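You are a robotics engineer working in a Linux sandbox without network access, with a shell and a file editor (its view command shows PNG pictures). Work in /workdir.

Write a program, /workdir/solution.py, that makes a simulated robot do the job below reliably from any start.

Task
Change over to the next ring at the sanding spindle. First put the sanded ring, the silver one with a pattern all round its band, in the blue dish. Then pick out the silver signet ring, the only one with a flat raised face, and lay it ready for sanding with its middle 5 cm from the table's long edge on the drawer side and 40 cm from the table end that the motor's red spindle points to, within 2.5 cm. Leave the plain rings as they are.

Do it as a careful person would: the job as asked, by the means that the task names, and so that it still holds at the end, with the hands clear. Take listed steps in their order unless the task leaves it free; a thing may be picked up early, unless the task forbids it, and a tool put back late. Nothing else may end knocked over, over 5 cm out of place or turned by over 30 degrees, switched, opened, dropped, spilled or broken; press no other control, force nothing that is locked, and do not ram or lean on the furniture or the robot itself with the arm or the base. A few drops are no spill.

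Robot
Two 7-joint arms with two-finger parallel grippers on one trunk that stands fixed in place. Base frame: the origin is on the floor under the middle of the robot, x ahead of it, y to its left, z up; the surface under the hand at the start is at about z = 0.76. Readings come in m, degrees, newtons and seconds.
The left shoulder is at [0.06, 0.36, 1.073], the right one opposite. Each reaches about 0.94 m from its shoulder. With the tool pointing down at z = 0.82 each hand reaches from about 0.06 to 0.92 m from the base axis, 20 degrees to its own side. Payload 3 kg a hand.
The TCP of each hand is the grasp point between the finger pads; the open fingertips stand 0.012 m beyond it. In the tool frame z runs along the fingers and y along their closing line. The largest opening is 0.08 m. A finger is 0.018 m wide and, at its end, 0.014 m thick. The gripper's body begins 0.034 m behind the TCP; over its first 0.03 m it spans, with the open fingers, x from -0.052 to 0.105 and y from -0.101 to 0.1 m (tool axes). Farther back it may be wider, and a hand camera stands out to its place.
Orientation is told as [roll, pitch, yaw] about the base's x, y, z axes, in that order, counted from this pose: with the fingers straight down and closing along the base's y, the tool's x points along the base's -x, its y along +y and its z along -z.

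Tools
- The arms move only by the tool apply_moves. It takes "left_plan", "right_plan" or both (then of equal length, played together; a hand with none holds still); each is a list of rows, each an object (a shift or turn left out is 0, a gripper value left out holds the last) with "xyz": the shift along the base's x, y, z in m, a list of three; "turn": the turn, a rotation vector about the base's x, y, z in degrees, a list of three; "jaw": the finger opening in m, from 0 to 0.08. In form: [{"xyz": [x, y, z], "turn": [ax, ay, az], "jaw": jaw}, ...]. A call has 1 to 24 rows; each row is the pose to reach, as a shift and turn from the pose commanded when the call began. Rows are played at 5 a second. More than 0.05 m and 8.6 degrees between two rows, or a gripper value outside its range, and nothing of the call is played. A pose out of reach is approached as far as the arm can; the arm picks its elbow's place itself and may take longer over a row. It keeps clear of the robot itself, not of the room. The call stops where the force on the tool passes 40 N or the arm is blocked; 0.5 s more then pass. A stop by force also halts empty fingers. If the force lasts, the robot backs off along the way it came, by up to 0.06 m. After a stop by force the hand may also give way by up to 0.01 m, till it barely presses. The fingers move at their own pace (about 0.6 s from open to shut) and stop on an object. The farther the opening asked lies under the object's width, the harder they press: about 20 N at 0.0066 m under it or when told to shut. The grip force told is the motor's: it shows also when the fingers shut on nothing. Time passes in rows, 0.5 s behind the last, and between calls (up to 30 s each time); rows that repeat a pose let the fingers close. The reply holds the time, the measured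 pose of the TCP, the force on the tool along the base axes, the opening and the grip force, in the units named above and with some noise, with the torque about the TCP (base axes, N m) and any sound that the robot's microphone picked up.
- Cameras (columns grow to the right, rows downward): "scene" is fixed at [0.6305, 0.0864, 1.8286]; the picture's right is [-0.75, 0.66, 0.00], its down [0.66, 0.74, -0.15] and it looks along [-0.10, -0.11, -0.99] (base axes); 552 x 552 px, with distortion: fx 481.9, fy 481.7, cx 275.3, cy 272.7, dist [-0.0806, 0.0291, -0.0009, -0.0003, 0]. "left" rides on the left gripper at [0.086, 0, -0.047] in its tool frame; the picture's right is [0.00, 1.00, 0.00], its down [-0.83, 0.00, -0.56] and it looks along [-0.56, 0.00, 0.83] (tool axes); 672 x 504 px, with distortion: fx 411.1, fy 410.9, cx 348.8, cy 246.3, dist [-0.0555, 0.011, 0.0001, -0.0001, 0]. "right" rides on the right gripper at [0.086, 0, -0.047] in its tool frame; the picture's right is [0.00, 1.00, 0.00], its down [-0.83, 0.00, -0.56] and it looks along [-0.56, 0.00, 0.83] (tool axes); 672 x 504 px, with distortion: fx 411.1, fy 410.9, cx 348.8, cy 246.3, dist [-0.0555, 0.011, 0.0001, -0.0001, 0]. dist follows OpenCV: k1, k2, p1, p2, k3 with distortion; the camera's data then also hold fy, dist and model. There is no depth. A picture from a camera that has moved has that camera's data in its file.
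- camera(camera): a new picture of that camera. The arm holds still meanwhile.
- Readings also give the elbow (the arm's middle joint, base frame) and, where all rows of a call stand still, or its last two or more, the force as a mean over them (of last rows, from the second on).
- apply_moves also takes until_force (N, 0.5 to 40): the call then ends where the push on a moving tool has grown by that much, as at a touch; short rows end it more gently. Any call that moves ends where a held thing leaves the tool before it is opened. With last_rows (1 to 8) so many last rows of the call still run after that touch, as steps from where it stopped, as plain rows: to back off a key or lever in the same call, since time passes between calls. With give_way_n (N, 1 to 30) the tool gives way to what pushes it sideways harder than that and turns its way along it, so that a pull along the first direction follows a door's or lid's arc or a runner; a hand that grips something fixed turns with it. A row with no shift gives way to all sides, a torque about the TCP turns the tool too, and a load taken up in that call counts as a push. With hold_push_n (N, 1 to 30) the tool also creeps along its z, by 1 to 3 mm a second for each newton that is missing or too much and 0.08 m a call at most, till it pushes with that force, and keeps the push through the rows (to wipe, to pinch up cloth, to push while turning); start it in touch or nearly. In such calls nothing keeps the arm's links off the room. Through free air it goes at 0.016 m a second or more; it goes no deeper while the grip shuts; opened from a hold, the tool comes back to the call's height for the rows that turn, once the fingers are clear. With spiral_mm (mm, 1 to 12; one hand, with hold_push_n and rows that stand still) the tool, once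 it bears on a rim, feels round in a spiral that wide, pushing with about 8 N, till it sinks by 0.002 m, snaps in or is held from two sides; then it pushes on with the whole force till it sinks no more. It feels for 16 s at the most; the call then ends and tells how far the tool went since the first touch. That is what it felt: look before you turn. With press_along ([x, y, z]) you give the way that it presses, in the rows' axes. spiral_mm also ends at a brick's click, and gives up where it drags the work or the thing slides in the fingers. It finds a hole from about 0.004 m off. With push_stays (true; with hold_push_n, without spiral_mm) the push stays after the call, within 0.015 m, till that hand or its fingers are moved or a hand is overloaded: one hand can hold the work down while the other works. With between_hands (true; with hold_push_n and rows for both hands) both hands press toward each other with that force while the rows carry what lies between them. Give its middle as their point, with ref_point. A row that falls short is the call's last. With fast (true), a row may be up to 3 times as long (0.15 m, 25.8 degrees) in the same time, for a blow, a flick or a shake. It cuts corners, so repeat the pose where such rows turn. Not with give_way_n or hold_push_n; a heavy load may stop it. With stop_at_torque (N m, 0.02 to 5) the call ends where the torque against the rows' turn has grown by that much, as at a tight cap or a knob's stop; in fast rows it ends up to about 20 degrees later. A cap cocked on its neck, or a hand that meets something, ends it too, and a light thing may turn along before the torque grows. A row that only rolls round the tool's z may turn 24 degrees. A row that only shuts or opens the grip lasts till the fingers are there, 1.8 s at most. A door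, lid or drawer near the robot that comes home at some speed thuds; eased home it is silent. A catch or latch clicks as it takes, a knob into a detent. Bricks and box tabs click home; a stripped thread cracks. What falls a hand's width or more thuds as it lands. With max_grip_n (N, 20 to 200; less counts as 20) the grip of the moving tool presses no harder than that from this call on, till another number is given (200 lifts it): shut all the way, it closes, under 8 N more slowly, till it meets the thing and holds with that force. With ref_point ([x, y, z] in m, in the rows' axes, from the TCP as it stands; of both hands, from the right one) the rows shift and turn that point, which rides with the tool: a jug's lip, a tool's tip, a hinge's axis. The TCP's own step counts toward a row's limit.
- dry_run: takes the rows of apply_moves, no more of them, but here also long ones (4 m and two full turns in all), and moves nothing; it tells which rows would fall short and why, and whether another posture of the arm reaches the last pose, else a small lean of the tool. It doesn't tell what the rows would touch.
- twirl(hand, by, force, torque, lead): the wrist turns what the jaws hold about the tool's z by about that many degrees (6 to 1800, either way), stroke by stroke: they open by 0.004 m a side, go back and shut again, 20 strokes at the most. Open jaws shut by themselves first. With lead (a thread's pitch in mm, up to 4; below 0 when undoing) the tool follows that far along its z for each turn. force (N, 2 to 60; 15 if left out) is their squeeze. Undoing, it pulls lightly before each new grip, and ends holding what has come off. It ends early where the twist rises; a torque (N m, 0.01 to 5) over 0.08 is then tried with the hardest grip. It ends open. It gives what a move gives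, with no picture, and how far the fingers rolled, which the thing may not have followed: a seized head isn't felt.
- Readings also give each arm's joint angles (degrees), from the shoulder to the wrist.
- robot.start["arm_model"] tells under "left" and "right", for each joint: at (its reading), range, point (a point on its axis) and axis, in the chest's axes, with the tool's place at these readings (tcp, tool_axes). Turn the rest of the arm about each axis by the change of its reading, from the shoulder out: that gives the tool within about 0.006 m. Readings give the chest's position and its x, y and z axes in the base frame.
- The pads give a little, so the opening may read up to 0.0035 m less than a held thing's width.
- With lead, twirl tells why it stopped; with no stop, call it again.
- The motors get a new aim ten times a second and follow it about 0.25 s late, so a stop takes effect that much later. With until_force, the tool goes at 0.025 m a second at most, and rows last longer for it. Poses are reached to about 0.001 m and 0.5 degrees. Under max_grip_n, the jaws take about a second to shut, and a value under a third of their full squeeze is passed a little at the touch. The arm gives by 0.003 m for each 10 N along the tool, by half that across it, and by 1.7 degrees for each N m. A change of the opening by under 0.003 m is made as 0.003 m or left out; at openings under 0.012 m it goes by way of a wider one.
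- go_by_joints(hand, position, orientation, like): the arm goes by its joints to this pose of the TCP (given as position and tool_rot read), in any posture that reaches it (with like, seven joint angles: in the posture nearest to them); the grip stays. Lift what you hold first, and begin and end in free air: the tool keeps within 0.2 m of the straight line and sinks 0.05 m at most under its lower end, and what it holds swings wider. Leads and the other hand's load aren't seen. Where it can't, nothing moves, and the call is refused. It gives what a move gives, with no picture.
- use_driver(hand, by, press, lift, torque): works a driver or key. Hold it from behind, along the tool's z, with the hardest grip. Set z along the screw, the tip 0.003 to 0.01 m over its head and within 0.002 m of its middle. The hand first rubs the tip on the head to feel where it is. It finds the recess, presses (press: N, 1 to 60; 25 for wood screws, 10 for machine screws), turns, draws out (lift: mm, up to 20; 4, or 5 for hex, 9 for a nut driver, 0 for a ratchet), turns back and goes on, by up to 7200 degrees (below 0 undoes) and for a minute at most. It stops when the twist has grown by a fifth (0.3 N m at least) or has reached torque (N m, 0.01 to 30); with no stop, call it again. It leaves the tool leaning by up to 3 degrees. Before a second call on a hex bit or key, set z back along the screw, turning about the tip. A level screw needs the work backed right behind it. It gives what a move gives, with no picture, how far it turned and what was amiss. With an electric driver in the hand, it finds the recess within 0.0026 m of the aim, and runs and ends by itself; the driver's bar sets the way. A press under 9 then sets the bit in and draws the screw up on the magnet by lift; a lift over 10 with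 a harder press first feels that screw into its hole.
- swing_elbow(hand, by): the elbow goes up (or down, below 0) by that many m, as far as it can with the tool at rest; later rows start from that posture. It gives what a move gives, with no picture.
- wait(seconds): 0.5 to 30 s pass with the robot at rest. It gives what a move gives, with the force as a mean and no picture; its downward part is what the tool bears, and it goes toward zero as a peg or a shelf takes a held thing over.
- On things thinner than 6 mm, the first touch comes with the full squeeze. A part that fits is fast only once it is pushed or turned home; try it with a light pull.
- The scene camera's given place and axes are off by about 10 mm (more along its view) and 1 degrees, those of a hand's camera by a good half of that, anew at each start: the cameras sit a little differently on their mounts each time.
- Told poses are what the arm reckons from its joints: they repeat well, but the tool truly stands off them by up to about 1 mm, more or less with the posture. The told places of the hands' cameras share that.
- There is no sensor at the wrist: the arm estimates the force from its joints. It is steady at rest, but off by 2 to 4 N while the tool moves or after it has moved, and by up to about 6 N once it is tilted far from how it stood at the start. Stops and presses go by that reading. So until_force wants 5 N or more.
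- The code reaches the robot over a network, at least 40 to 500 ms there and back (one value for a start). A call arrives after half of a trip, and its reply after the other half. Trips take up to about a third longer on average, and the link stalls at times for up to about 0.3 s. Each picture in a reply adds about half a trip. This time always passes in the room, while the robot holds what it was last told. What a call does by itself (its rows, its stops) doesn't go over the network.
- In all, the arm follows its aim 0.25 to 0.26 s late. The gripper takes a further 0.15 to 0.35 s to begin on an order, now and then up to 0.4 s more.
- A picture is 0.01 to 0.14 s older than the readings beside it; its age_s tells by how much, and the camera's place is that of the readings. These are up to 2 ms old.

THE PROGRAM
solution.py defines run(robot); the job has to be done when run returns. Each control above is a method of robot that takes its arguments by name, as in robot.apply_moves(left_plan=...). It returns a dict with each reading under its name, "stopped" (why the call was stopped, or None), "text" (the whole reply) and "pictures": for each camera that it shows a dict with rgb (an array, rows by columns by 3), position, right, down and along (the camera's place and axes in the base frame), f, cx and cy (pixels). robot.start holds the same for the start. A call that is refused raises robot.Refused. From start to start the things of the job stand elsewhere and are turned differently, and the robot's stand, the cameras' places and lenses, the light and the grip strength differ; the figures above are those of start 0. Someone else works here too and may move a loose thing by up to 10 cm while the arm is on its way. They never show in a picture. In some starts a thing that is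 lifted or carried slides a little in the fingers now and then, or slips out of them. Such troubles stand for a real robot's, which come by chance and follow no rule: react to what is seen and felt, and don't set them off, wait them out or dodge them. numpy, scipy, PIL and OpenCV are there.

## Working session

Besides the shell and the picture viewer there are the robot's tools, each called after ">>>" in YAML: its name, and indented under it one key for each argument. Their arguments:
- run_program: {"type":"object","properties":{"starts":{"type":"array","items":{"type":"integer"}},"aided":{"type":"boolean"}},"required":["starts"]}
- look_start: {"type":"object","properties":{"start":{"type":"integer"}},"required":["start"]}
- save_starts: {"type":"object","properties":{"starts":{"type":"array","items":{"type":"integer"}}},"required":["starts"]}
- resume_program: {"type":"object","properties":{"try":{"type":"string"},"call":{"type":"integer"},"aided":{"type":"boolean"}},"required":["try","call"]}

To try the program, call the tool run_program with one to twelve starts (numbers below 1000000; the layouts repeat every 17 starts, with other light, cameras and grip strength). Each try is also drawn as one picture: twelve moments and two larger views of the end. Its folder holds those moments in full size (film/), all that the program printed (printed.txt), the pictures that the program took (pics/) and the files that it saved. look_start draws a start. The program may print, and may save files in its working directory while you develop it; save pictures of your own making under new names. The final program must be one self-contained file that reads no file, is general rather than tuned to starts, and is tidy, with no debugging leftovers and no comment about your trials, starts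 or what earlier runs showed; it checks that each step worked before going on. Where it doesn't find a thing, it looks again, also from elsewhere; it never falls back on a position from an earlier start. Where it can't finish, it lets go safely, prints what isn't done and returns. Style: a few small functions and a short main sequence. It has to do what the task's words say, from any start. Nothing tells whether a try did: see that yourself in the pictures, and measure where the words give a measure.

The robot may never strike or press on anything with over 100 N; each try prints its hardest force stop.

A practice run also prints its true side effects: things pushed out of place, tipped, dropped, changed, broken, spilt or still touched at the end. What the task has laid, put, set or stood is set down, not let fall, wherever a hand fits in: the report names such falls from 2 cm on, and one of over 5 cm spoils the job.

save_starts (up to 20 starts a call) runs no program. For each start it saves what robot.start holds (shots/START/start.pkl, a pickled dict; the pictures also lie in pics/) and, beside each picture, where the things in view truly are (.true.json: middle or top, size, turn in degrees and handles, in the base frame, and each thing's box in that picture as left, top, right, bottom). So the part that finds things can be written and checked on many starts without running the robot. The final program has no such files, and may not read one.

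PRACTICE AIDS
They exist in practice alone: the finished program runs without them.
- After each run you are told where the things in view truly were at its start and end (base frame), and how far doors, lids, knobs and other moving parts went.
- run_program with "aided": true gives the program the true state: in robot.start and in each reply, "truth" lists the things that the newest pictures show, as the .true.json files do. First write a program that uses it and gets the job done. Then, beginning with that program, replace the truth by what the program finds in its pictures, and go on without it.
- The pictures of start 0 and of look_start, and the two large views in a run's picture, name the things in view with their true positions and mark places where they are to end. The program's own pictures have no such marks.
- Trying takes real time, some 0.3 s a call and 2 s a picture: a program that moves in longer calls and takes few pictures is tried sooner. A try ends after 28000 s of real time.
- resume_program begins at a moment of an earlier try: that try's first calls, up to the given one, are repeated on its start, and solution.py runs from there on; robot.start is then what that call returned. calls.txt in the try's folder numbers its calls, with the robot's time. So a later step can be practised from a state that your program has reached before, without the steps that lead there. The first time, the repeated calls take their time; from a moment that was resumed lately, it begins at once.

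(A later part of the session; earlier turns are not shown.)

>>> run_program:
  starts: [7010,7011,7012,7013,7014,7015,7016,7017]

```text
start 7010: the program ran to its end; ended at 168 s after 99 calls; force stops 0; side effects: none; picture: runs/020_start7010/film.png
truly, at the start (base frame, m): large patterned polished silver ring middle [0.476, 0.113, 0.767], turned 16.0 degrees; dish for sanded rings middle [0.69, -0.294, 0.769], turned 79.0 degrees; mid-size cast silver signet ring middle [0.697, -0.101, 0.769], turned -140.0 degrees; newspaper before the tray top [0.39, 0.1, 0.762], turned -90.0 degrees; kitchen scale middle [0.49, -0.26, 0.769], turned -94.0 degrees; sanding spindle middle [0.461, 0.268, 0.845], turned to 0.0 degrees (shut 0.0, open 360.0); red polishing mop middle [0.635, 0.094, 0.769], turned -90.0 degrees; brown wire scrap middle [0.543, 0.109, 0.762], turned -90.0 degrees; upper newspaper sheet middle [0.54, 0.168, 0.761], its own corners [[0.343, 0.335, 0.761], [0.352, -0.009, 0.765], [0.737, 0.0, 0.764], [0.728, 0.345, 0.766]], 100% lying open; lower newspaper sheet middle [0.542, 0.19, 0.76], its own corners [[0.345, 0.341, 0.76], [0.369, 0.012, 0.76], [0.738, 0.039, 0.761], [0.714, 0.368, 0.761]], 100% lying open; dust tray middle [0.529, 0.229, 0.783], turned -87.0 degrees; small narrow plain cast silver ring middle [0.503, 0.096, 0.765], turned -90.0 degrees; paint brush middle [0.465, -0.095, 0.768], turned 6.0 degrees; mid-size wide plain polished silver ring middle [0.455, 0.059, 0.772], turned -167.0 degrees; mid-size wide plain cast silver ring middle [0.482, 0.037, 0.765], turned -90.0 degrees; large wide plain cast silver ring middle [0.702, -0.133, 0.769], turned -73.0 degrees
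truly, at the end (base frame, m): large patterned polished silver ring middle [0.691, -0.292, 0.771], turned -91.0 degrees; dish for sanded rings middle [0.69, -0.294, 0.769], turned 79.0 degrees; mid-size cast silver signet ring middle [0.401, 0.041, 0.765], turned 125.0 degrees; newspaper before the tray top [0.39, 0.1, 0.762], turned -90.0 degrees; mid-size wide plain polished silver ring middle [0.455, 0.059, 0.772], turned -167.0 degrees; mid-size wide plain polished silver ring middle [0.456, 0.047, 0.766], turned 147.0 degrees; mid-size wide plain cast silver ring middle [0.482, 0.037, 0.765], turned -90.0 degrees; paint brush middle [0.465, -0.095, 0.768], turned 6.0 degrees; small narrow plain cast silver ring middle [0.503, 0.096, 0.765], turned -90.0 degrees; small narrow plain cast silver ring middle [0.402, 0.192, 0.764], turned -90.0 degrees; brown wire scrap middle [0.543, 0.109, 0.762], turned -90.0 degrees; upper newspaper sheet middle [0.54, 0.168, 0.761], its own corners [[0.343, 0.335, 0.761], [0.352, -0.009, 0.765], [0.737, 0.0, 0.764], [0.728, 0.345, 0.766]], 100% lying open; sanding spindle middle [0.461, 0.268, 0.845], turned to 0.0 degrees (shut 0.0, open 360.0); lower newspaper sheet middle [0.542, 0.19, 0.76], its own corners [[0.345, 0.341, 0.76], [0.369, 0.012, 0.76], [0.738, 0.039, 0.761], [0.714, 0.368, 0.761]], 100% lying open; wire scrap middle [0.45, 0.248, 0.765], turned -90.0 degrees; dust tray middle [0.529, 0.229, 0.783], turned -87.0 degrees
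truly, parts that move: sanding spindle turns from 0 (shut) to 360 (open) degrees: 0 at the start, 0 to 0 on the way, 0 at the end; kitchen scale tare button slides from 0 (shut) to 2 (open) mm: -0 at the start, -0 to -0 on the way, -0 at the end
Done.

start 7011: the program ran to its end; ended at 172 s after 102 calls; force stops 0; side effects: none; picture: runs/020_start7011/film.png
truly, at the start (base frame, m): large patterned polished silver ring middle [0.471, 0.161, 0.767], turned -47.0 degrees; dish for sanded rings middle [0.693, -0.209, 0.769], turned 61.0 degrees; mid-size cast silver signet ring middle [0.697, -0.051, 0.769], turned -140.0 degrees; newspaper before the tray top [0.39, 0.15, 0.762], turned -90.0 degrees; sanding spindle middle [0.461, 0.318, 0.845], turned to 0.0 degrees (shut 0.0, open 360.0); dust tray middle [0.529, 0.279, 0.783], turned -87.0 degrees; wire scrap middle [0.505, 0.328, 0.765], turned -90.0 degrees; lower newspaper sheet middle [0.542, 0.24, 0.76], its own corners [[0.345, 0.391, 0.76], [0.37, 0.062, 0.76], [0.738, 0.089, 0.761], [0.714, 0.418, 0.761]], 100% lying open; upper newspaper sheet middle [0.54, 0.218, 0.761], its own corners [[0.343, 0.385, 0.761], [0.352, 0.041, 0.765], [0.737, 0.05, 0.764], [0.728, 0.395, 0.766]], 100% lying open; brown wire scrap middle [0.445, 0.257, 0.765], turned -90.0 degrees; wire scrap middle [0.45, 0.298, 0.765], turned -90.0 degrees; wire scrap middle [0.448, 0.335, 0.765], turned -90.0 degrees; brown wire scrap middle [0.543, 0.159, 0.762], turned -90.0 degrees; small narrow plain cast silver ring middle [0.503, 0.146, 0.765], turned -90.0 degrees; small narrow plain cast silver ring middle [0.402, 0.242, 0.764], turned -90.0 degrees; kitchen scale middle [0.49, -0.21, 0.769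], turned -94.0 degrees
truly, at the end (base frame, m): large patterned polished silver ring middle [0.694, -0.206, 0.771], turned -153.0 degrees; dish for sanded rings middle [0.693, -0.209, 0.769], turned 61.0 degrees; mid-size cast silver signet ring middle [0.398, 0.09, 0.765], turned -157.0 degrees; newspaper before the tray top [0.39, 0.15, 0.762], turned -90.0 degrees; mid-size wide plain polished silver ring middle [0.455, 0.109, 0.772], turned -167.0 degrees; mid-size wide plain polished silver ring middle [0.456, 0.097, 0.766], turned 147.0 degrees; mid-size wide plain cast silver ring middle [0.482, 0.087, 0.765], turned -90.0 degrees; small narrow plain cast silver ring middle [0.503, 0.146, 0.765], turned -90.0 degrees; paint brush middle [0.465, -0.045, 0.768], turned 6.0 degrees; small narrow plain cast silver ring middle [0.402, 0.242, 0.764], turned -90.0 degrees; brown wire scrap middle [0.543, 0.159, 0.762], turned -90.0 degrees; brown wire scrap middle [0.445, 0.257, 0.765], turned -90.0 degrees; upper newspaper sheet middle [0.54, 0.218, 0.761], its own corners [[0.343, 0.385, 0.761], [0.352, 0.041, 0.766], [0.737, 0.05, 0.764], [0.728, 0.395, 0.766]], 100% lying open; sanding spindle middle [0.461, 0.318, 0.845], turned to 0.0 degrees (shut 0.0, open 360.0); lower newspaper sheet middle [0.542, 0.24, 0.76], its own corners [[0.345, 0.391, 0.76], [0.37, 0.062, 0.76], [0.738, 0.089, 0.761], [0.714, 0.418, 0.761]], 100% lying open; wire scrap middle [0.45, 0.298, 0.765], turned -90.0 degrees
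truly, parts that move: sanding spindle turns from 0 (shut) to 360 (open) degrees: 0 at the start, 0 to 0 on the way, 0 at the end; kitchen scale tare button slides from 0 (shut) to 2 (open) mm: -0 at the start, -0 to -0 on the way, -0 at the end; pliers handle turns from 0 (shut) to 35 (open) degrees: 0 at the start, 0 to 0 on the way, 0 at the end
Done.

start 7012: the program ran to its end; ended at 165 s after 102 calls; force stops 0; side effects: none; picture: runs/020_start7012/film.png
truly, at the start (base frame, m): large patterned polished silver ring middle [0.385, 0.2, 0.767], turned 44.0 degrees; dish for sanded rings middle [0.7, -0.185, 0.769], turned -169.0 degrees; mid-size cast silver signet ring middle [0.647, -0.001, 0.769], turned -140.0 degrees; newspaper before the tray top [0.34, 0.2, 0.762], turned -90.0 degrees; kitchen scale middle [0.44, -0.16, 0.769], turned -94.0 degrees; large wide plain cast silver ring middle [0.652, -0.033, 0.769], turned -73.0 degrees; paint brush middle [0.415, 0.005, 0.768], turned 6.0 degrees; sanding spindle middle [0.411, 0.368, 0.845], turned to 0.0 degrees (shut 0.0, open 360.0); casting dish middle [0.665, 0.0, 0.769], turned -86.0 degrees; small narrow plain cast silver ring middle [0.646, 0.032, 0.768], turned 153.0 degrees; dust tray middle [0.479, 0.329, 0.783], turned -87.0 degrees; lower newspaper sheet middle [0.492, 0.29, 0.76], its own corners [[0.295, 0.441, 0.76], [0.319, 0.112, 0.76], [0.688, 0.139, 0.761], [0.664, 0.469, 0.761]], 100% lying open; upper newspaper sheet middle [0.49, 0.268, 0.761], its own corners [[0.293, 0.435, 0.761], [0.302, 0.091, 0.765], [0.687, 0.1, 0.764], [0.678, 0.445, 0.766]], 100% lying open; red polishing mop middle [0.585, 0.194, 0.769], turned -90.0 degrees; mid-size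 wide plain cast silver ring middle [0.432, 0.137, 0.765], turned -90.0 degrees; small narrow plain cast silver ring middle [0.453, 0.196, 0.765], turned -90.0 degrees
truly, at the end (base frame, m): large patterned polished silver ring middle [0.702, -0.184, 0.771], turned -29.0 degrees; dish for sanded rings middle [0.7, -0.185, 0.769], turned -169.0 degrees; mid-size cast silver signet ring middle [0.35, 0.14, 0.765], turned -148.0 degrees; newspaper before the tray top [0.34, 0.2, 0.762], turned -90.0 degrees; mid-size wide plain polished silver ring middle [0.405, 0.159, 0.772], turned -167.0 degrees; mid-size wide plain polished silver ring middle [0.406, 0.147, 0.766], turned 147.0 degrees; mid-size wide plain cast silver ring middle [0.432, 0.137, 0.765], turned -90.0 degrees; small narrow plain cast silver ring middle [0.453, 0.196, 0.765], turned -90.0 degrees; paint brush middle [0.415, 0.005, 0.768], turned 6.0 degrees; small narrow plain cast silver ring middle [0.352, 0.292, 0.764], turned -90.0 degrees; brown wire scrap middle [0.493, 0.209, 0.762], turned -90.0 degrees; upper newspaper sheet middle [0.49, 0.268, 0.761], its own corners [[0.293, 0.435, 0.761], [0.302, 0.091, 0.766], [0.687, 0.1, 0.764], [0.678, 0.445, 0.766]], 100% lying open; sanding spindle middle [0.411, 0.368, 0.845], turned to 0.0 degrees (shut 0.0, open 360.0); lower newspaper sheet middle [0.492, 0.29, 0.76], its own corners [[0.295, 0.441, 0.76], [0.319, 0.112, 0.76], [0.688, 0.139, 0.761], [0.664, 0.469, 0.761]], 100% lying open; wire scrap middle [0.4, 0.349, 0.765], turned -90.0 degrees; dust tray middle [0.479, 0.329, 0.783], turned -87.0 degrees
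truly, parts that move: sanding spindle turns from 0 (shut) to 360 (open) degrees: 0 at the start, 0 to 0 on the way, 0 at the end; kitchen scale tare button slides from 0 (shut) to 2 (open) mm: -0 at the start, -0 to -0 on the way, -0 at the end
Done.

start 7013: the program ran to its end; ended at 168 s after 96 calls; force stops 0; side effects: none; picture: runs/020_start7013/film.png
truly, at the start (base frame, m): large patterned polished silver ring middle [0.607, 0.074, 0.767], turned -42.0 degrees; dish for sanded rings middle [0.817, -0.283, 0.769], turned -40.0 degrees; mid-size cast silver signet ring middle [0.747, -0.101, 0.769], turned -140.0 degrees; newspaper before the tray top [0.44, 0.1, 0.762], turned -90.0 degrees; sanding spindle middle [0.511, 0.268, 0.845], turned to 0.0 degrees (shut 0.0, open 360.0); kitchen scale tare button middle [0.45, -0.309, 0.779], slid to -0.0 (shut 0.0, open 0.002); dust tray middle [0.579, 0.229, 0.783], turned -87.0 degrees; kitchen scale middle [0.54, -0.26, 0.769], turned -94.0 degrees; upper newspaper sheet middle [0.59, 0.168, 0.761], its own corners [[0.393, 0.335, 0.761], [0.402, -0.009, 0.765], [0.787, 0.0, 0.764], [0.778, 0.345, 0.766]], 100% lying open; small narrow plain cast silver ring middle [0.553, 0.096, 0.765], turned -90.0 degrees; brown wire scrap middle [0.593, 0.109, 0.762], turned -90.0 degrees; lower newspaper sheet middle [0.592, 0.19, 0.76], its own corners [[0.395, 0.341, 0.76], [0.419, 0.012, 0.76], [0.788, 0.039, 0.761], [0.764, 0.369, 0.761]], 100% lying open; mid-size wide plain polished silver ring middle [0.505, 0.059, 0.772], turned -167.0 degrees; brown wire scrap middle [0.495, 0.207, 0.765], turned -90.0 degrees; red polishing mop middle [0.685, 0.094, 0.769], turned -90.0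 degrees; wire scrap middle [0.555, 0.278, 0.765], turned -90.0 degrees
truly, at the end (base frame, m): large patterned polished silver ring middle [0.817, -0.283, 0.771], turned -104.0 degrees; dish for sanded rings middle [0.817, -0.283, 0.769], turned -40.0 degrees; mid-size cast silver signet ring middle [0.45, 0.041, 0.765], turned 127.0 degrees; newspaper before the tray top [0.44, 0.1, 0.762], turned -90.0 degrees; mid-size wide plain polished silver ring middle [0.505, 0.059, 0.772], turned -167.0 degrees; mid-size wide plain polished silver ring middle [0.506, 0.047, 0.766], turned 147.0 degrees; mid-size wide plain cast silver ring middle [0.532, 0.037, 0.765], turned -90.0 degrees; paint brush middle [0.515, -0.095, 0.768], turned 6.0 degrees; small narrow plain cast silver ring middle [0.553, 0.096, 0.765], turned -90.0 degrees; small narrow plain cast silver ring middle [0.452, 0.192, 0.764], turned -90.0 degrees; brown wire scrap middle [0.593, 0.109, 0.762], turned -90.0 degrees; brown wire scrap middle [0.495, 0.207, 0.765], turned -90.0 degrees; upper newspaper sheet middle [0.59, 0.168, 0.761], its own corners [[0.393, 0.335, 0.761], [0.402, -0.009, 0.765], [0.787, 0.0, 0.764], [0.778, 0.345, 0.766]], 100% lying open; sanding spindle middle [0.511, 0.268, 0.845], turned to 0.0 degrees (shut 0.0, open 360.0); lower newspaper sheet middle [0.592, 0.19, 0.76], its own corners [[0.395, 0.341, 0.76], [0.419, 0.012, 0.76], [0.788, 0.039, 0.761], [0.764, 0.369, 0.761]], 100% lying open; wire scrap middle [0.5, 0.249, 0.765], turned -90.0 degrees
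truly, parts that move: sanding spindle turns from 0 (shut) to 360 (open) degrees: 0 at the start, 0 to 0 on the way, 0 at the end; kitchen scale tare button slides from 0 (shut) to 2 (open) mm: -0 at the start, -0 to -0 on the way, -0 at the end
Done.

start 7014: the program ran to its end; ended at 147 s after 99 calls; force stops 0; side effects: none; picture: runs/020_start7014/film.png
truly, at the start (base frame, m): large patterned polished silver ring middle [0.51, 0.129, 0.767], turned -117.0 degrees; dish for sanded rings middle [0.707, -0.257, 0.769], turned 98.0 degrees; mid-size cast silver signet ring middle [0.647, -0.051, 0.769], turned -140.0 degrees; newspaper before the tray top [0.34, 0.15, 0.762], turned -90.0 degrees; sanding spindle middle [0.411, 0.318, 0.845], turned to 0.0 degrees (shut 0.0, open 360.0); dust tray middle [0.479, 0.279, 0.783], turned -87.0 degrees; lower newspaper sheet middle [0.492, 0.24, 0.76], its own corners [[0.295, 0.391, 0.76], [0.319, 0.062, 0.76], [0.688, 0.089, 0.761], [0.664, 0.419, 0.761]], 100% lying open; red polishing mop middle [0.585, 0.144, 0.769], turned -90.0 degrees; upper newspaper sheet middle [0.49, 0.218, 0.761], its own corners [[0.293, 0.385, 0.761], [0.302, 0.041, 0.765], [0.687, 0.05, 0.764], [0.678, 0.395, 0.766]], 100% lying open; kitchen scale middle [0.44, -0.21, 0.769], turned -94.0 degrees; large wide plain cast silver ring middle [0.652, -0.083, 0.769], turned -73.0 degrees; small narrow plain cast silver ring middle [0.453, 0.146, 0.765], turned -90.0 degrees; casting dish middle [0.665, -0.05, 0.769], turned -86.0 degrees; small narrow plain cast silver ring middle [0.352, 0.242, 0.764], turned -90.0 degrees; mid-size wide plain polished silver ring middle [0.405, 0.109, 0.772], turned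 -167.0 degrees; kitchen scale tare button middle [0.35, -0.259, 0.779], slid to -0.0 (shut 0.0, open 0.002)
truly, at the end (base frame, m): large patterned polished silver ring middle [0.708, -0.255, 0.771], turned 174.0 degrees; dish for sanded rings middle [0.707, -0.257, 0.769], turned 98.0 degrees; mid-size cast silver signet ring middle [0.349, 0.088, 0.765], turned 124.0 degrees; newspaper before the tray top [0.34, 0.15, 0.762], turned -90.0 degrees; mid-size wide plain polished silver ring middle [0.405, 0.109, 0.772], turned -167.0 degrees; mid-size wide plain polished silver ring middle [0.406, 0.097, 0.766], turned 147.0 degrees; mid-size wide plain cast silver ring middle [0.432, 0.087, 0.765], turned -90.0 degrees; paint brush middle [0.415, -0.045, 0.768], turned 6.0 degrees; small narrow plain cast silver ring middle [0.453, 0.146, 0.765], turned -90.0 degrees; small narrow plain cast silver ring middle [0.352, 0.242, 0.764], turned -90.0 degrees; brown wire scrap middle [0.493, 0.159, 0.762], turned -90.0 degrees; upper newspaper sheet middle [0.49, 0.218, 0.761], its own corners [[0.293, 0.385, 0.761], [0.302, 0.041, 0.766], [0.687, 0.05, 0.764], [0.678, 0.395, 0.766]], 100% lying open; sanding spindle middle [0.411, 0.318, 0.845], turned to 0.0 degrees (shut 0.0, open 360.0); lower newspaper sheet middle [0.492, 0.24, 0.76], its own corners [[0.295, 0.391, 0.76], [0.319, 0.062, 0.76], [0.688, 0.089, 0.761], [0.664, 0.419, 0.761]], 100% lying open; dust tray middle [0.479, 0.279, 0.783], turned -87.0 degrees; red polishing mop middle [0.585, 0.144, 0.769], turned -90.0 degrees
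truly, parts that move: sanding spindle turns from 0 (shut) to 360 (open) degrees: 0 at the start, 0 to 0 on the way, 0 at the end; kitchen scale tare button slides from 0 (shut) to 2 (open) mm: -0 at the start, -0 to -0 on the way, -0 at the end
Done.

start 7015: the program ran to its end; ended at 195 s after 123 calls; force stops 0; side effects: none; picture: runs/020_start7015/film.png
truly, at the start (base frame, m): large patterned polished silver ring middle [0.42, 0.15, 0.767], turned -90.0 degrees; dish for sanded rings middle [0.669, -0.235, 0.769], turned -124.0 degrees; mid-size cast silver signet ring middle [0.647, -0.051, 0.769], turned -140.0 degrees; newspaper before the tray top [0.34, 0.15, 0.762], turned -90.0 degrees; kitchen scale middle [0.44, -0.21, 0.769], turned -94.0 degrees; kitchen scale tare button middle [0.35, -0.259, 0.779], slid to -0.0 (shut 0.0, open 0.002); sanding spindle middle [0.411, 0.318, 0.845], turned to 0.0 degrees (shut 0.0, open 360.0); red polishing mop middle [0.585, 0.144, 0.769], turned -90.0 degrees; large wide plain cast silver ring middle [0.652, -0.083, 0.769], turned -73.0 degrees; upper newspaper sheet middle [0.49, 0.218, 0.761], its own corners [[0.293, 0.386, 0.761], [0.302, 0.041, 0.765], [0.687, 0.05, 0.764], [0.678, 0.395, 0.766]], 100% lying open; dust tray middle [0.479, 0.279, 0.783], turned -87.0 degrees; lower newspaper sheet middle [0.492, 0.24, 0.76], its own corners [[0.295, 0.391, 0.76], [0.319, 0.062, 0.76], [0.688, 0.089, 0.761], [0.664, 0.419, 0.761]], 100% lying open; small narrow plain cast silver ring middle [0.453, 0.146, 0.765], turned -90.0 degrees; paint brush middle [0.415, -0.045, 0.768], turned 6.0 degrees; casting dish middle [0.665, -0.05, 0.769], turned -86.0 degrees; mid-size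 wide plain cast silver ring middle [0.432, 0.087, 0.765], turned -90.0 degrees
truly, at the end (base frame, m): large patterned polished silver ring middle [0.669, -0.232, 0.771], turned -116.0 degrees; dish for sanded rings middle [0.669, -0.235, 0.769], turned -124.0 degrees; mid-size cast silver signet ring middle [0.35, 0.092, 0.765], turned -151.0 degrees; newspaper before the tray top [0.34, 0.15, 0.762], turned -90.0 degrees; mid-size wide plain polished silver ring middle [0.405, 0.108, 0.772], turned -166.0 degrees; mid-size wide plain polished silver ring middle [0.407, 0.095, 0.766], turned 147.0 degrees; mid-size wide plain cast silver ring middle [0.432, 0.087, 0.765], turned -90.0 degrees; small narrow plain cast silver ring middle [0.453, 0.146, 0.765], turned -90.0 degrees; paint brush middle [0.415, -0.045, 0.768], turned 6.0 degrees; small narrow plain cast silver ring middle [0.352, 0.242, 0.764], turned -90.0 degrees; brown wire scrap middle [0.493, 0.159, 0.762], turned -90.0 degrees; upper newspaper sheet middle [0.49, 0.218, 0.761], its own corners [[0.293, 0.386, 0.761], [0.302, 0.041, 0.765], [0.687, 0.05, 0.764], [0.678, 0.395, 0.766]], 100% lying open; sanding spindle middle [0.411, 0.318, 0.845], turned to 0.0 degrees (shut 0.0, open 360.0); lower newspaper sheet middle [0.492, 0.24, 0.76], its own corners [[0.295, 0.391, 0.76], [0.319, 0.062, 0.76], [0.688, 0.089, 0.761], [0.664, 0.418, 0.761]], 100% lying open; wire scrap middle [0.4, 0.299, 0.765], turned -90.0 degrees; dust tray middle [0.478, 0.28, 0.783], turned -87.0 degrees
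truly, parts that move: kitchen scale tare button slides from 0 (shut) to 2 (open) mm: -0 at the start, -0 to -0 on the way, -0 at the end; sanding spindle turns from 0 (shut) to 360 (open) degrees: 0 at the start, 0 to 0 on the way, 0 at the end
signet ring: the ring is no longer where it was; looking again
Done.

start 7016: the program ran to its end; ended at 200 s after 105 calls; force stops 0; side effects: none; picture: runs/020_start7016/film.png
truly, at the start (base frame, m): large patterned polished silver ring middle [0.52, 0.2, 0.767], turned -90.0 degrees; dish for sanded rings middle [0.813, -0.182, 0.769], turned 74.0 degrees; mid-size cast silver signet ring middle [0.747, -0.001, 0.769], turned -140.0 degrees; newspaper before the tray top [0.44, 0.2, 0.762], turned -90.0 degrees; sanding spindle middle [0.511, 0.368, 0.845], turned to 0.0 degrees (shut 0.0, open 360.0); small narrow plain cast silver ring middle [0.553, 0.196, 0.765], turned -90.0 degrees; brown wire scrap middle [0.593, 0.209, 0.762], turned -90.0 degrees; kitchen scale tare button middle [0.45, -0.209, 0.779], slid to -0.0 (shut 0.0, open 0.002); upper newspaper sheet middle [0.59, 0.268, 0.761], its own corners [[0.393, 0.435, 0.761], [0.402, 0.091, 0.765], [0.787, 0.1, 0.764], [0.778, 0.445, 0.766]], 100% lying open; mid-size wide plain polished silver ring middle [0.505, 0.157, 0.772], turned -168.0 degrees; dust tray middle [0.579, 0.329, 0.783], turned -87.0 degrees; lower newspaper sheet middle [0.592, 0.29, 0.76], its own corners [[0.395, 0.441, 0.76], [0.42, 0.112, 0.76], [0.788, 0.139, 0.761], [0.764, 0.468, 0.761]], 100% lying open; red polishing mop middle [0.685, 0.194, 0.769], turned -90.0 degrees; mid-size wide plain cast silver ring middle [0.532, 0.137, 0.765],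 turned -90.0 degrees; kitchen scale middle [0.54, -0.16, 0.769], turned -94.0 degrees; mid-size wide plain polished silver ring middle [0.506, 0.143, 0.766], turned 148.0 degrees
truly, at the end (base frame, m): large patterned polished silver ring middle [0.814, -0.18, 0.771], turned -115.0 degrees; dish for sanded rings middle [0.813, -0.182, 0.769], turned 74.0 degrees; mid-size cast silver signet ring middle [0.451, 0.142, 0.765], turned 140.0 degrees; newspaper before the tray top [0.44, 0.2, 0.762], turned -90.0 degrees; mid-size wide plain polished silver ring middle [0.505, 0.159, 0.772], turned -166.0 degrees; mid-size wide plain polished silver ring middle [0.506, 0.146, 0.766], turned 147.0 degrees; mid-size wide plain cast silver ring middle [0.532, 0.137, 0.765], turned -90.0 degrees; small narrow plain cast silver ring middle [0.553, 0.196, 0.765], turned -90.0 degrees; paint brush middle [0.515, 0.005, 0.768], turned 6.0 degrees; small narrow plain cast silver ring middle [0.452, 0.292, 0.764], turned -90.0 degrees; brown wire scrap middle [0.593, 0.209, 0.762], turned -90.0 degrees; upper newspaper sheet middle [0.59, 0.268, 0.761], its own corners [[0.393, 0.435, 0.761], [0.402, 0.091, 0.765], [0.787, 0.1, 0.764], [0.778, 0.445, 0.766]], 100% lying open; sanding spindle middle [0.511, 0.368, 0.845], turned to 0.0 degrees (shut 0.0, open 360.0); lower newspaper sheet middle [0.592, 0.29, 0.76], its own corners [[0.395, 0.441, 0.76], [0.42, 0.112, 0.76], [0.788, 0.139, 0.761], [0.764, 0.468, 0.761]], 100% lying open; wire scrap middle [0.5, 0.348, 0.765], turned -90.0 degrees; dust tray middle [0.579, 0.329, 0.783], turned -87.0 degrees
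truly, parts that move: sanding spindle turns from 0 (shut) to 360 (open) degrees: 0 at the start, 0 to 0 on the way, 0 at the end; kitchen scale tare button slides from 0 (shut) to 2 (open) mm: -0 at the start, -0 to -0 on the way, -0 at the end
Done.

start 7017: the program ran to its end; ended at 163 s after 100 calls; force stops 0; side effects: none; picture: runs/020_start7017/film.png
truly, at the start (base frame, m): large patterned polished silver ring middle [0.42, 0.2, 0.767], turned -90.0 degrees; dish for sanded rings middle [0.721, -0.165, 0.769], turned 16.0 degrees; mid-size cast silver signet ring middle [0.647, -0.001, 0.769], turned -140.0 degrees; newspaper before the tray top [0.34, 0.2, 0.762], turned -90.0 degrees; sanding spindle middle [0.411, 0.368, 0.845], turned to 0.0 degrees (shut 0.0, open 360.0); dust tray middle [0.479, 0.329, 0.783], turned -87.0 degrees; red polishing mop middle [0.585, 0.194, 0.769], turned -90.0 degrees; lower newspaper sheet middle [0.492, 0.29, 0.76], its own corners [[0.295, 0.441, 0.76], [0.319, 0.112, 0.76], [0.688, 0.139, 0.761], [0.664, 0.469, 0.761]], 100% lying open; upper newspaper sheet middle [0.49, 0.268, 0.761], its own corners [[0.293, 0.436, 0.761], [0.302, 0.091, 0.765], [0.687, 0.1, 0.764], [0.678, 0.445, 0.766]], 100% lying open; kitchen scale middle [0.44, -0.16, 0.769], turned -94.0 degrees; small narrow plain cast silver ring middle [0.453, 0.196, 0.765], turned -90.0 degrees; kitchen scale tare button middle [0.35, -0.209, 0.779], slid to -0.0 (shut 0.0, open 0.002); mid-size wide plain polished silver ring middle [0.405, 0.157, 0.772], turned -168.0 degrees; mid-size wide plain cast silver ring middle [0.432, 0.137, 0.765], turned -90.0 degrees; paint brush middle [0.415, 0.005, 0.768], turned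 6.0 degrees; large wide plain cast silver ring middle [0.652, -0.033, 0.769], turned -73.0 degrees
truly, at the end (base frame, m): large patterned polished silver ring middle [0.722, -0.165, 0.771], turned -116.0 degrees; dish for sanded rings middle [0.721, -0.165, 0.769], turned 16.0 degrees; mid-size cast silver signet ring middle [0.353, 0.142, 0.765], turned 124.0 degrees; newspaper before the tray top [0.34, 0.2, 0.762], turned -90.0 degrees; mid-size wide plain polished silver ring middle [0.405, 0.159, 0.772], turned -167.0 degrees; mid-size wide plain polished silver ring middle [0.406, 0.146, 0.766], turned 147.0 degrees; mid-size wide plain cast silver ring middle [0.432, 0.137, 0.765], turned -90.0 degrees; paint brush middle [0.415, 0.005, 0.768], turned 6.0 degrees; small narrow plain cast silver ring middle [0.453, 0.196, 0.765], turned -90.0 degrees; small narrow plain cast silver ring middle [0.352, 0.292, 0.764], turned -90.0 degrees; brown wire scrap middle [0.493, 0.209, 0.762], turned -90.0 degrees; upper newspaper sheet middle [0.49, 0.268, 0.761], its own corners [[0.293, 0.436, 0.761], [0.302, 0.091, 0.765], [0.687, 0.1, 0.764], [0.678, 0.445, 0.766]], 100% lying open; sanding spindle middle [0.411, 0.368, 0.845], turned to 0.0 degrees (shut 0.0, open 360.0); lower newspaper sheet middle [0.492, 0.29, 0.76], its own corners [[0.295, 0.441, 0.76], [0.319, 0.112, 0.76], [0.688, 0.139, 0.761], [0.664, 0.468, 0.761]], 100% lying open; dust tray middle [0.479, 0.33, 0.783], turned -87.0 degrees; red polishing mop middle [0.585, 0.194, 0.769], turned -90.0 degrees
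truly, parts that move: sanding spindle turns from 0 (shut) to 360 (open) degrees: 0 at the start, 0 to 0 on the way, 0 at the end; kitchen scale tare button slides from 0 (shut) to 2 (open) mm: -0 at the start, -0 to -0 on the way, -0 at the end
Done.
```

View /workdir/runs/020_start7015/film.png

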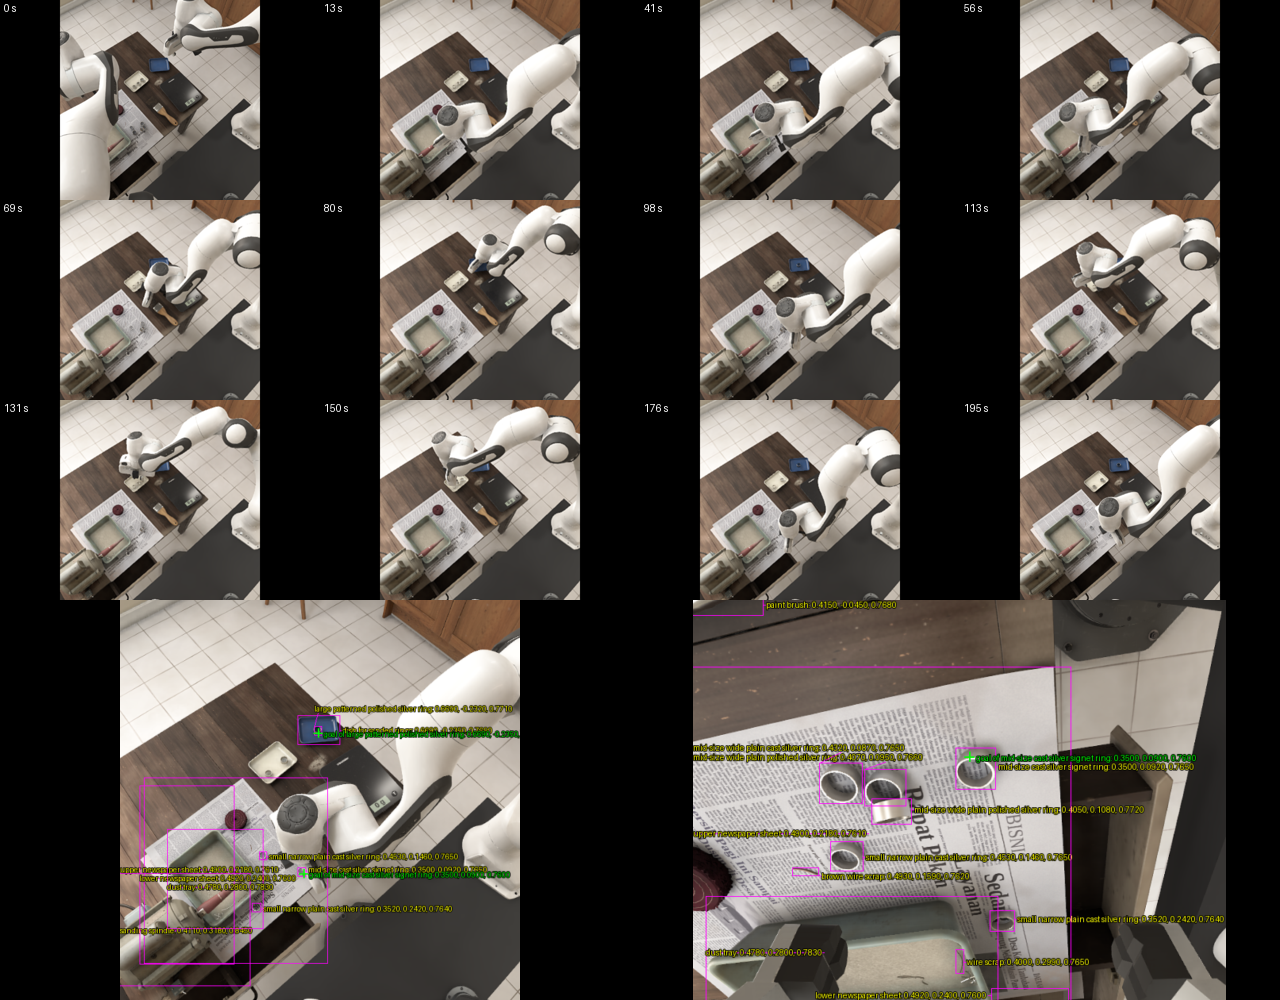

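```bash
cd /workdir/runs/020_start7015 && cat printed.txt | head -40; ls . pics | head -100; cat calls.txt | cut -c1-200 | sed -n 40,130p
```

```text
signet ring: the ring is no longer where it was; looking again
Done.
.:
calls.txt
film
film.png
pics
printed.txt
solution.py

pics:
000_left.json
000_left.png
000_right.json
000_right.png
000_scene.json
000_scene.png
003_right.json
003_right.png
006_right.json
006_right.png
008_right.json
008_right.png
010_right.json
010_right.png
013_right.json
013_right.png
015_right.json
015_right.png
018_right.json
018_right.png
021_right.json
021_right.png
023_right.json
023_right.png
025_right.json
025_right.png
028_right.json
028_right.png
030_right.json
030_right.png
032_right.json
032_right.png
035_right.json
035_right.png
037_right.json
037_right.png
039_right.json
039_right.png
043_right.json
043_right.png
054_right.json
054_right.png
066_right.json
066_right.png
068_right.json
068_right.png
071_right.json
071_right.png
073_right.json
073_right.png
076_right.json
076_right.png
078_right.json
078_right.png
081_right.json
081_right.png
083_right.json
083_right.png
085_right.json
085_right.png
088_right.json
088_right.png
090_right.json
090_right.png
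092_right.json
092_right.png
095_right.json
095_right.png
097_right.json
097_right.png
099_right.json
099_right.png
103_right.json
103_right.png
109_right.json
109_right.png
111_right.json
111_right.png
113_right.json
113_right.png
116_right.json
116_right.png
118_right.json
118_right.png
120_right.json
120_right.png
123_right.json
123_right.png
139_right.json
139_right.png
142_right.json
40 64.5 s apply_moves
41 66.2 s apply_moves
42 69.0 s apply_moves
43 71.9 s apply_moves
44 72.9 s apply_moves
45 73.1 s camera
46 74.3 s apply_moves
47 75.4 s apply_moves
48 78.3 s apply_moves
49 80.3 s apply_moves
50 81.5 s wait
51 83.5 s apply_moves
52 86.0 s apply_moves
53 87.7 s apply_moves
54 87.8 s camera
55 90.0 s apply_moves
56 90.1 s camera
57 92.5 s apply_moves
58 92.6 s camera
59 96.9 s apply_moves
60 97.0 s camera
61 98.2 s apply_moves
62 98.3 s camera
63 99.8 s apply_moves
64 100.0 s camera
65 104.1 s apply_moves
66 104.2 s camera
67 106.4 s apply_moves
68 106.6 s camera
69 109.0 s apply_moves
70 109.1 s camera
71 113.5 s apply_moves
72 113.6 s camera
73 116.0 s apply_moves
74 116.1 s camera
75 118.5 s apply_moves
76 118.6 s camera
77 121.5 s apply_moves
78 121.7 s camera
79 122.8 s apply_moves
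80 123.0 s camera
81 124.3 s apply_moves
82 124.5 s camera
83 127.8 s apply_moves
84 131.3 s apply_moves
85 131.5 s camera
86 132.7 s wait
87 134.5 s apply_moves
88 137.0 s apply_moves
89 141.9 s apply_moves
90 142.0 s camera
91 144.3 s apply_moves
92 144.5 s camera
93 146.7 s apply_moves
94 146.8 s camera
95 150.2 s apply_moves
96 150.4 s camera
97 151.5 s apply_moves
98 151.7 s camera
99 153.0 s apply_moves
100 153.2 s camera
101 156.8 s apply_moves
102 158.1 s apply_moves
103 158.3 s camera
104 159.6 s apply_moves
105 160.7 s apply_moves
106 163.0 s apply_moves
107 165.2 s apply_moves
108 166.8 s apply_moves
109 170.5 s apply_moves
110 173.6 s apply_moves
111 175.6 s apply_moves
112 176.8 s wait
113 178.8 s apply_moves
114 181.3 s apply_moves
115 183.8 s apply_moves
116 183.9 s camera
117 186.2 s apply_moves
118 186.4 s camera
119 188.6 s apply_moves
120 188.7 s camera
121 191.6 s wait
122 192.8 s apply_moves
123 194.5 s apply_moves
```

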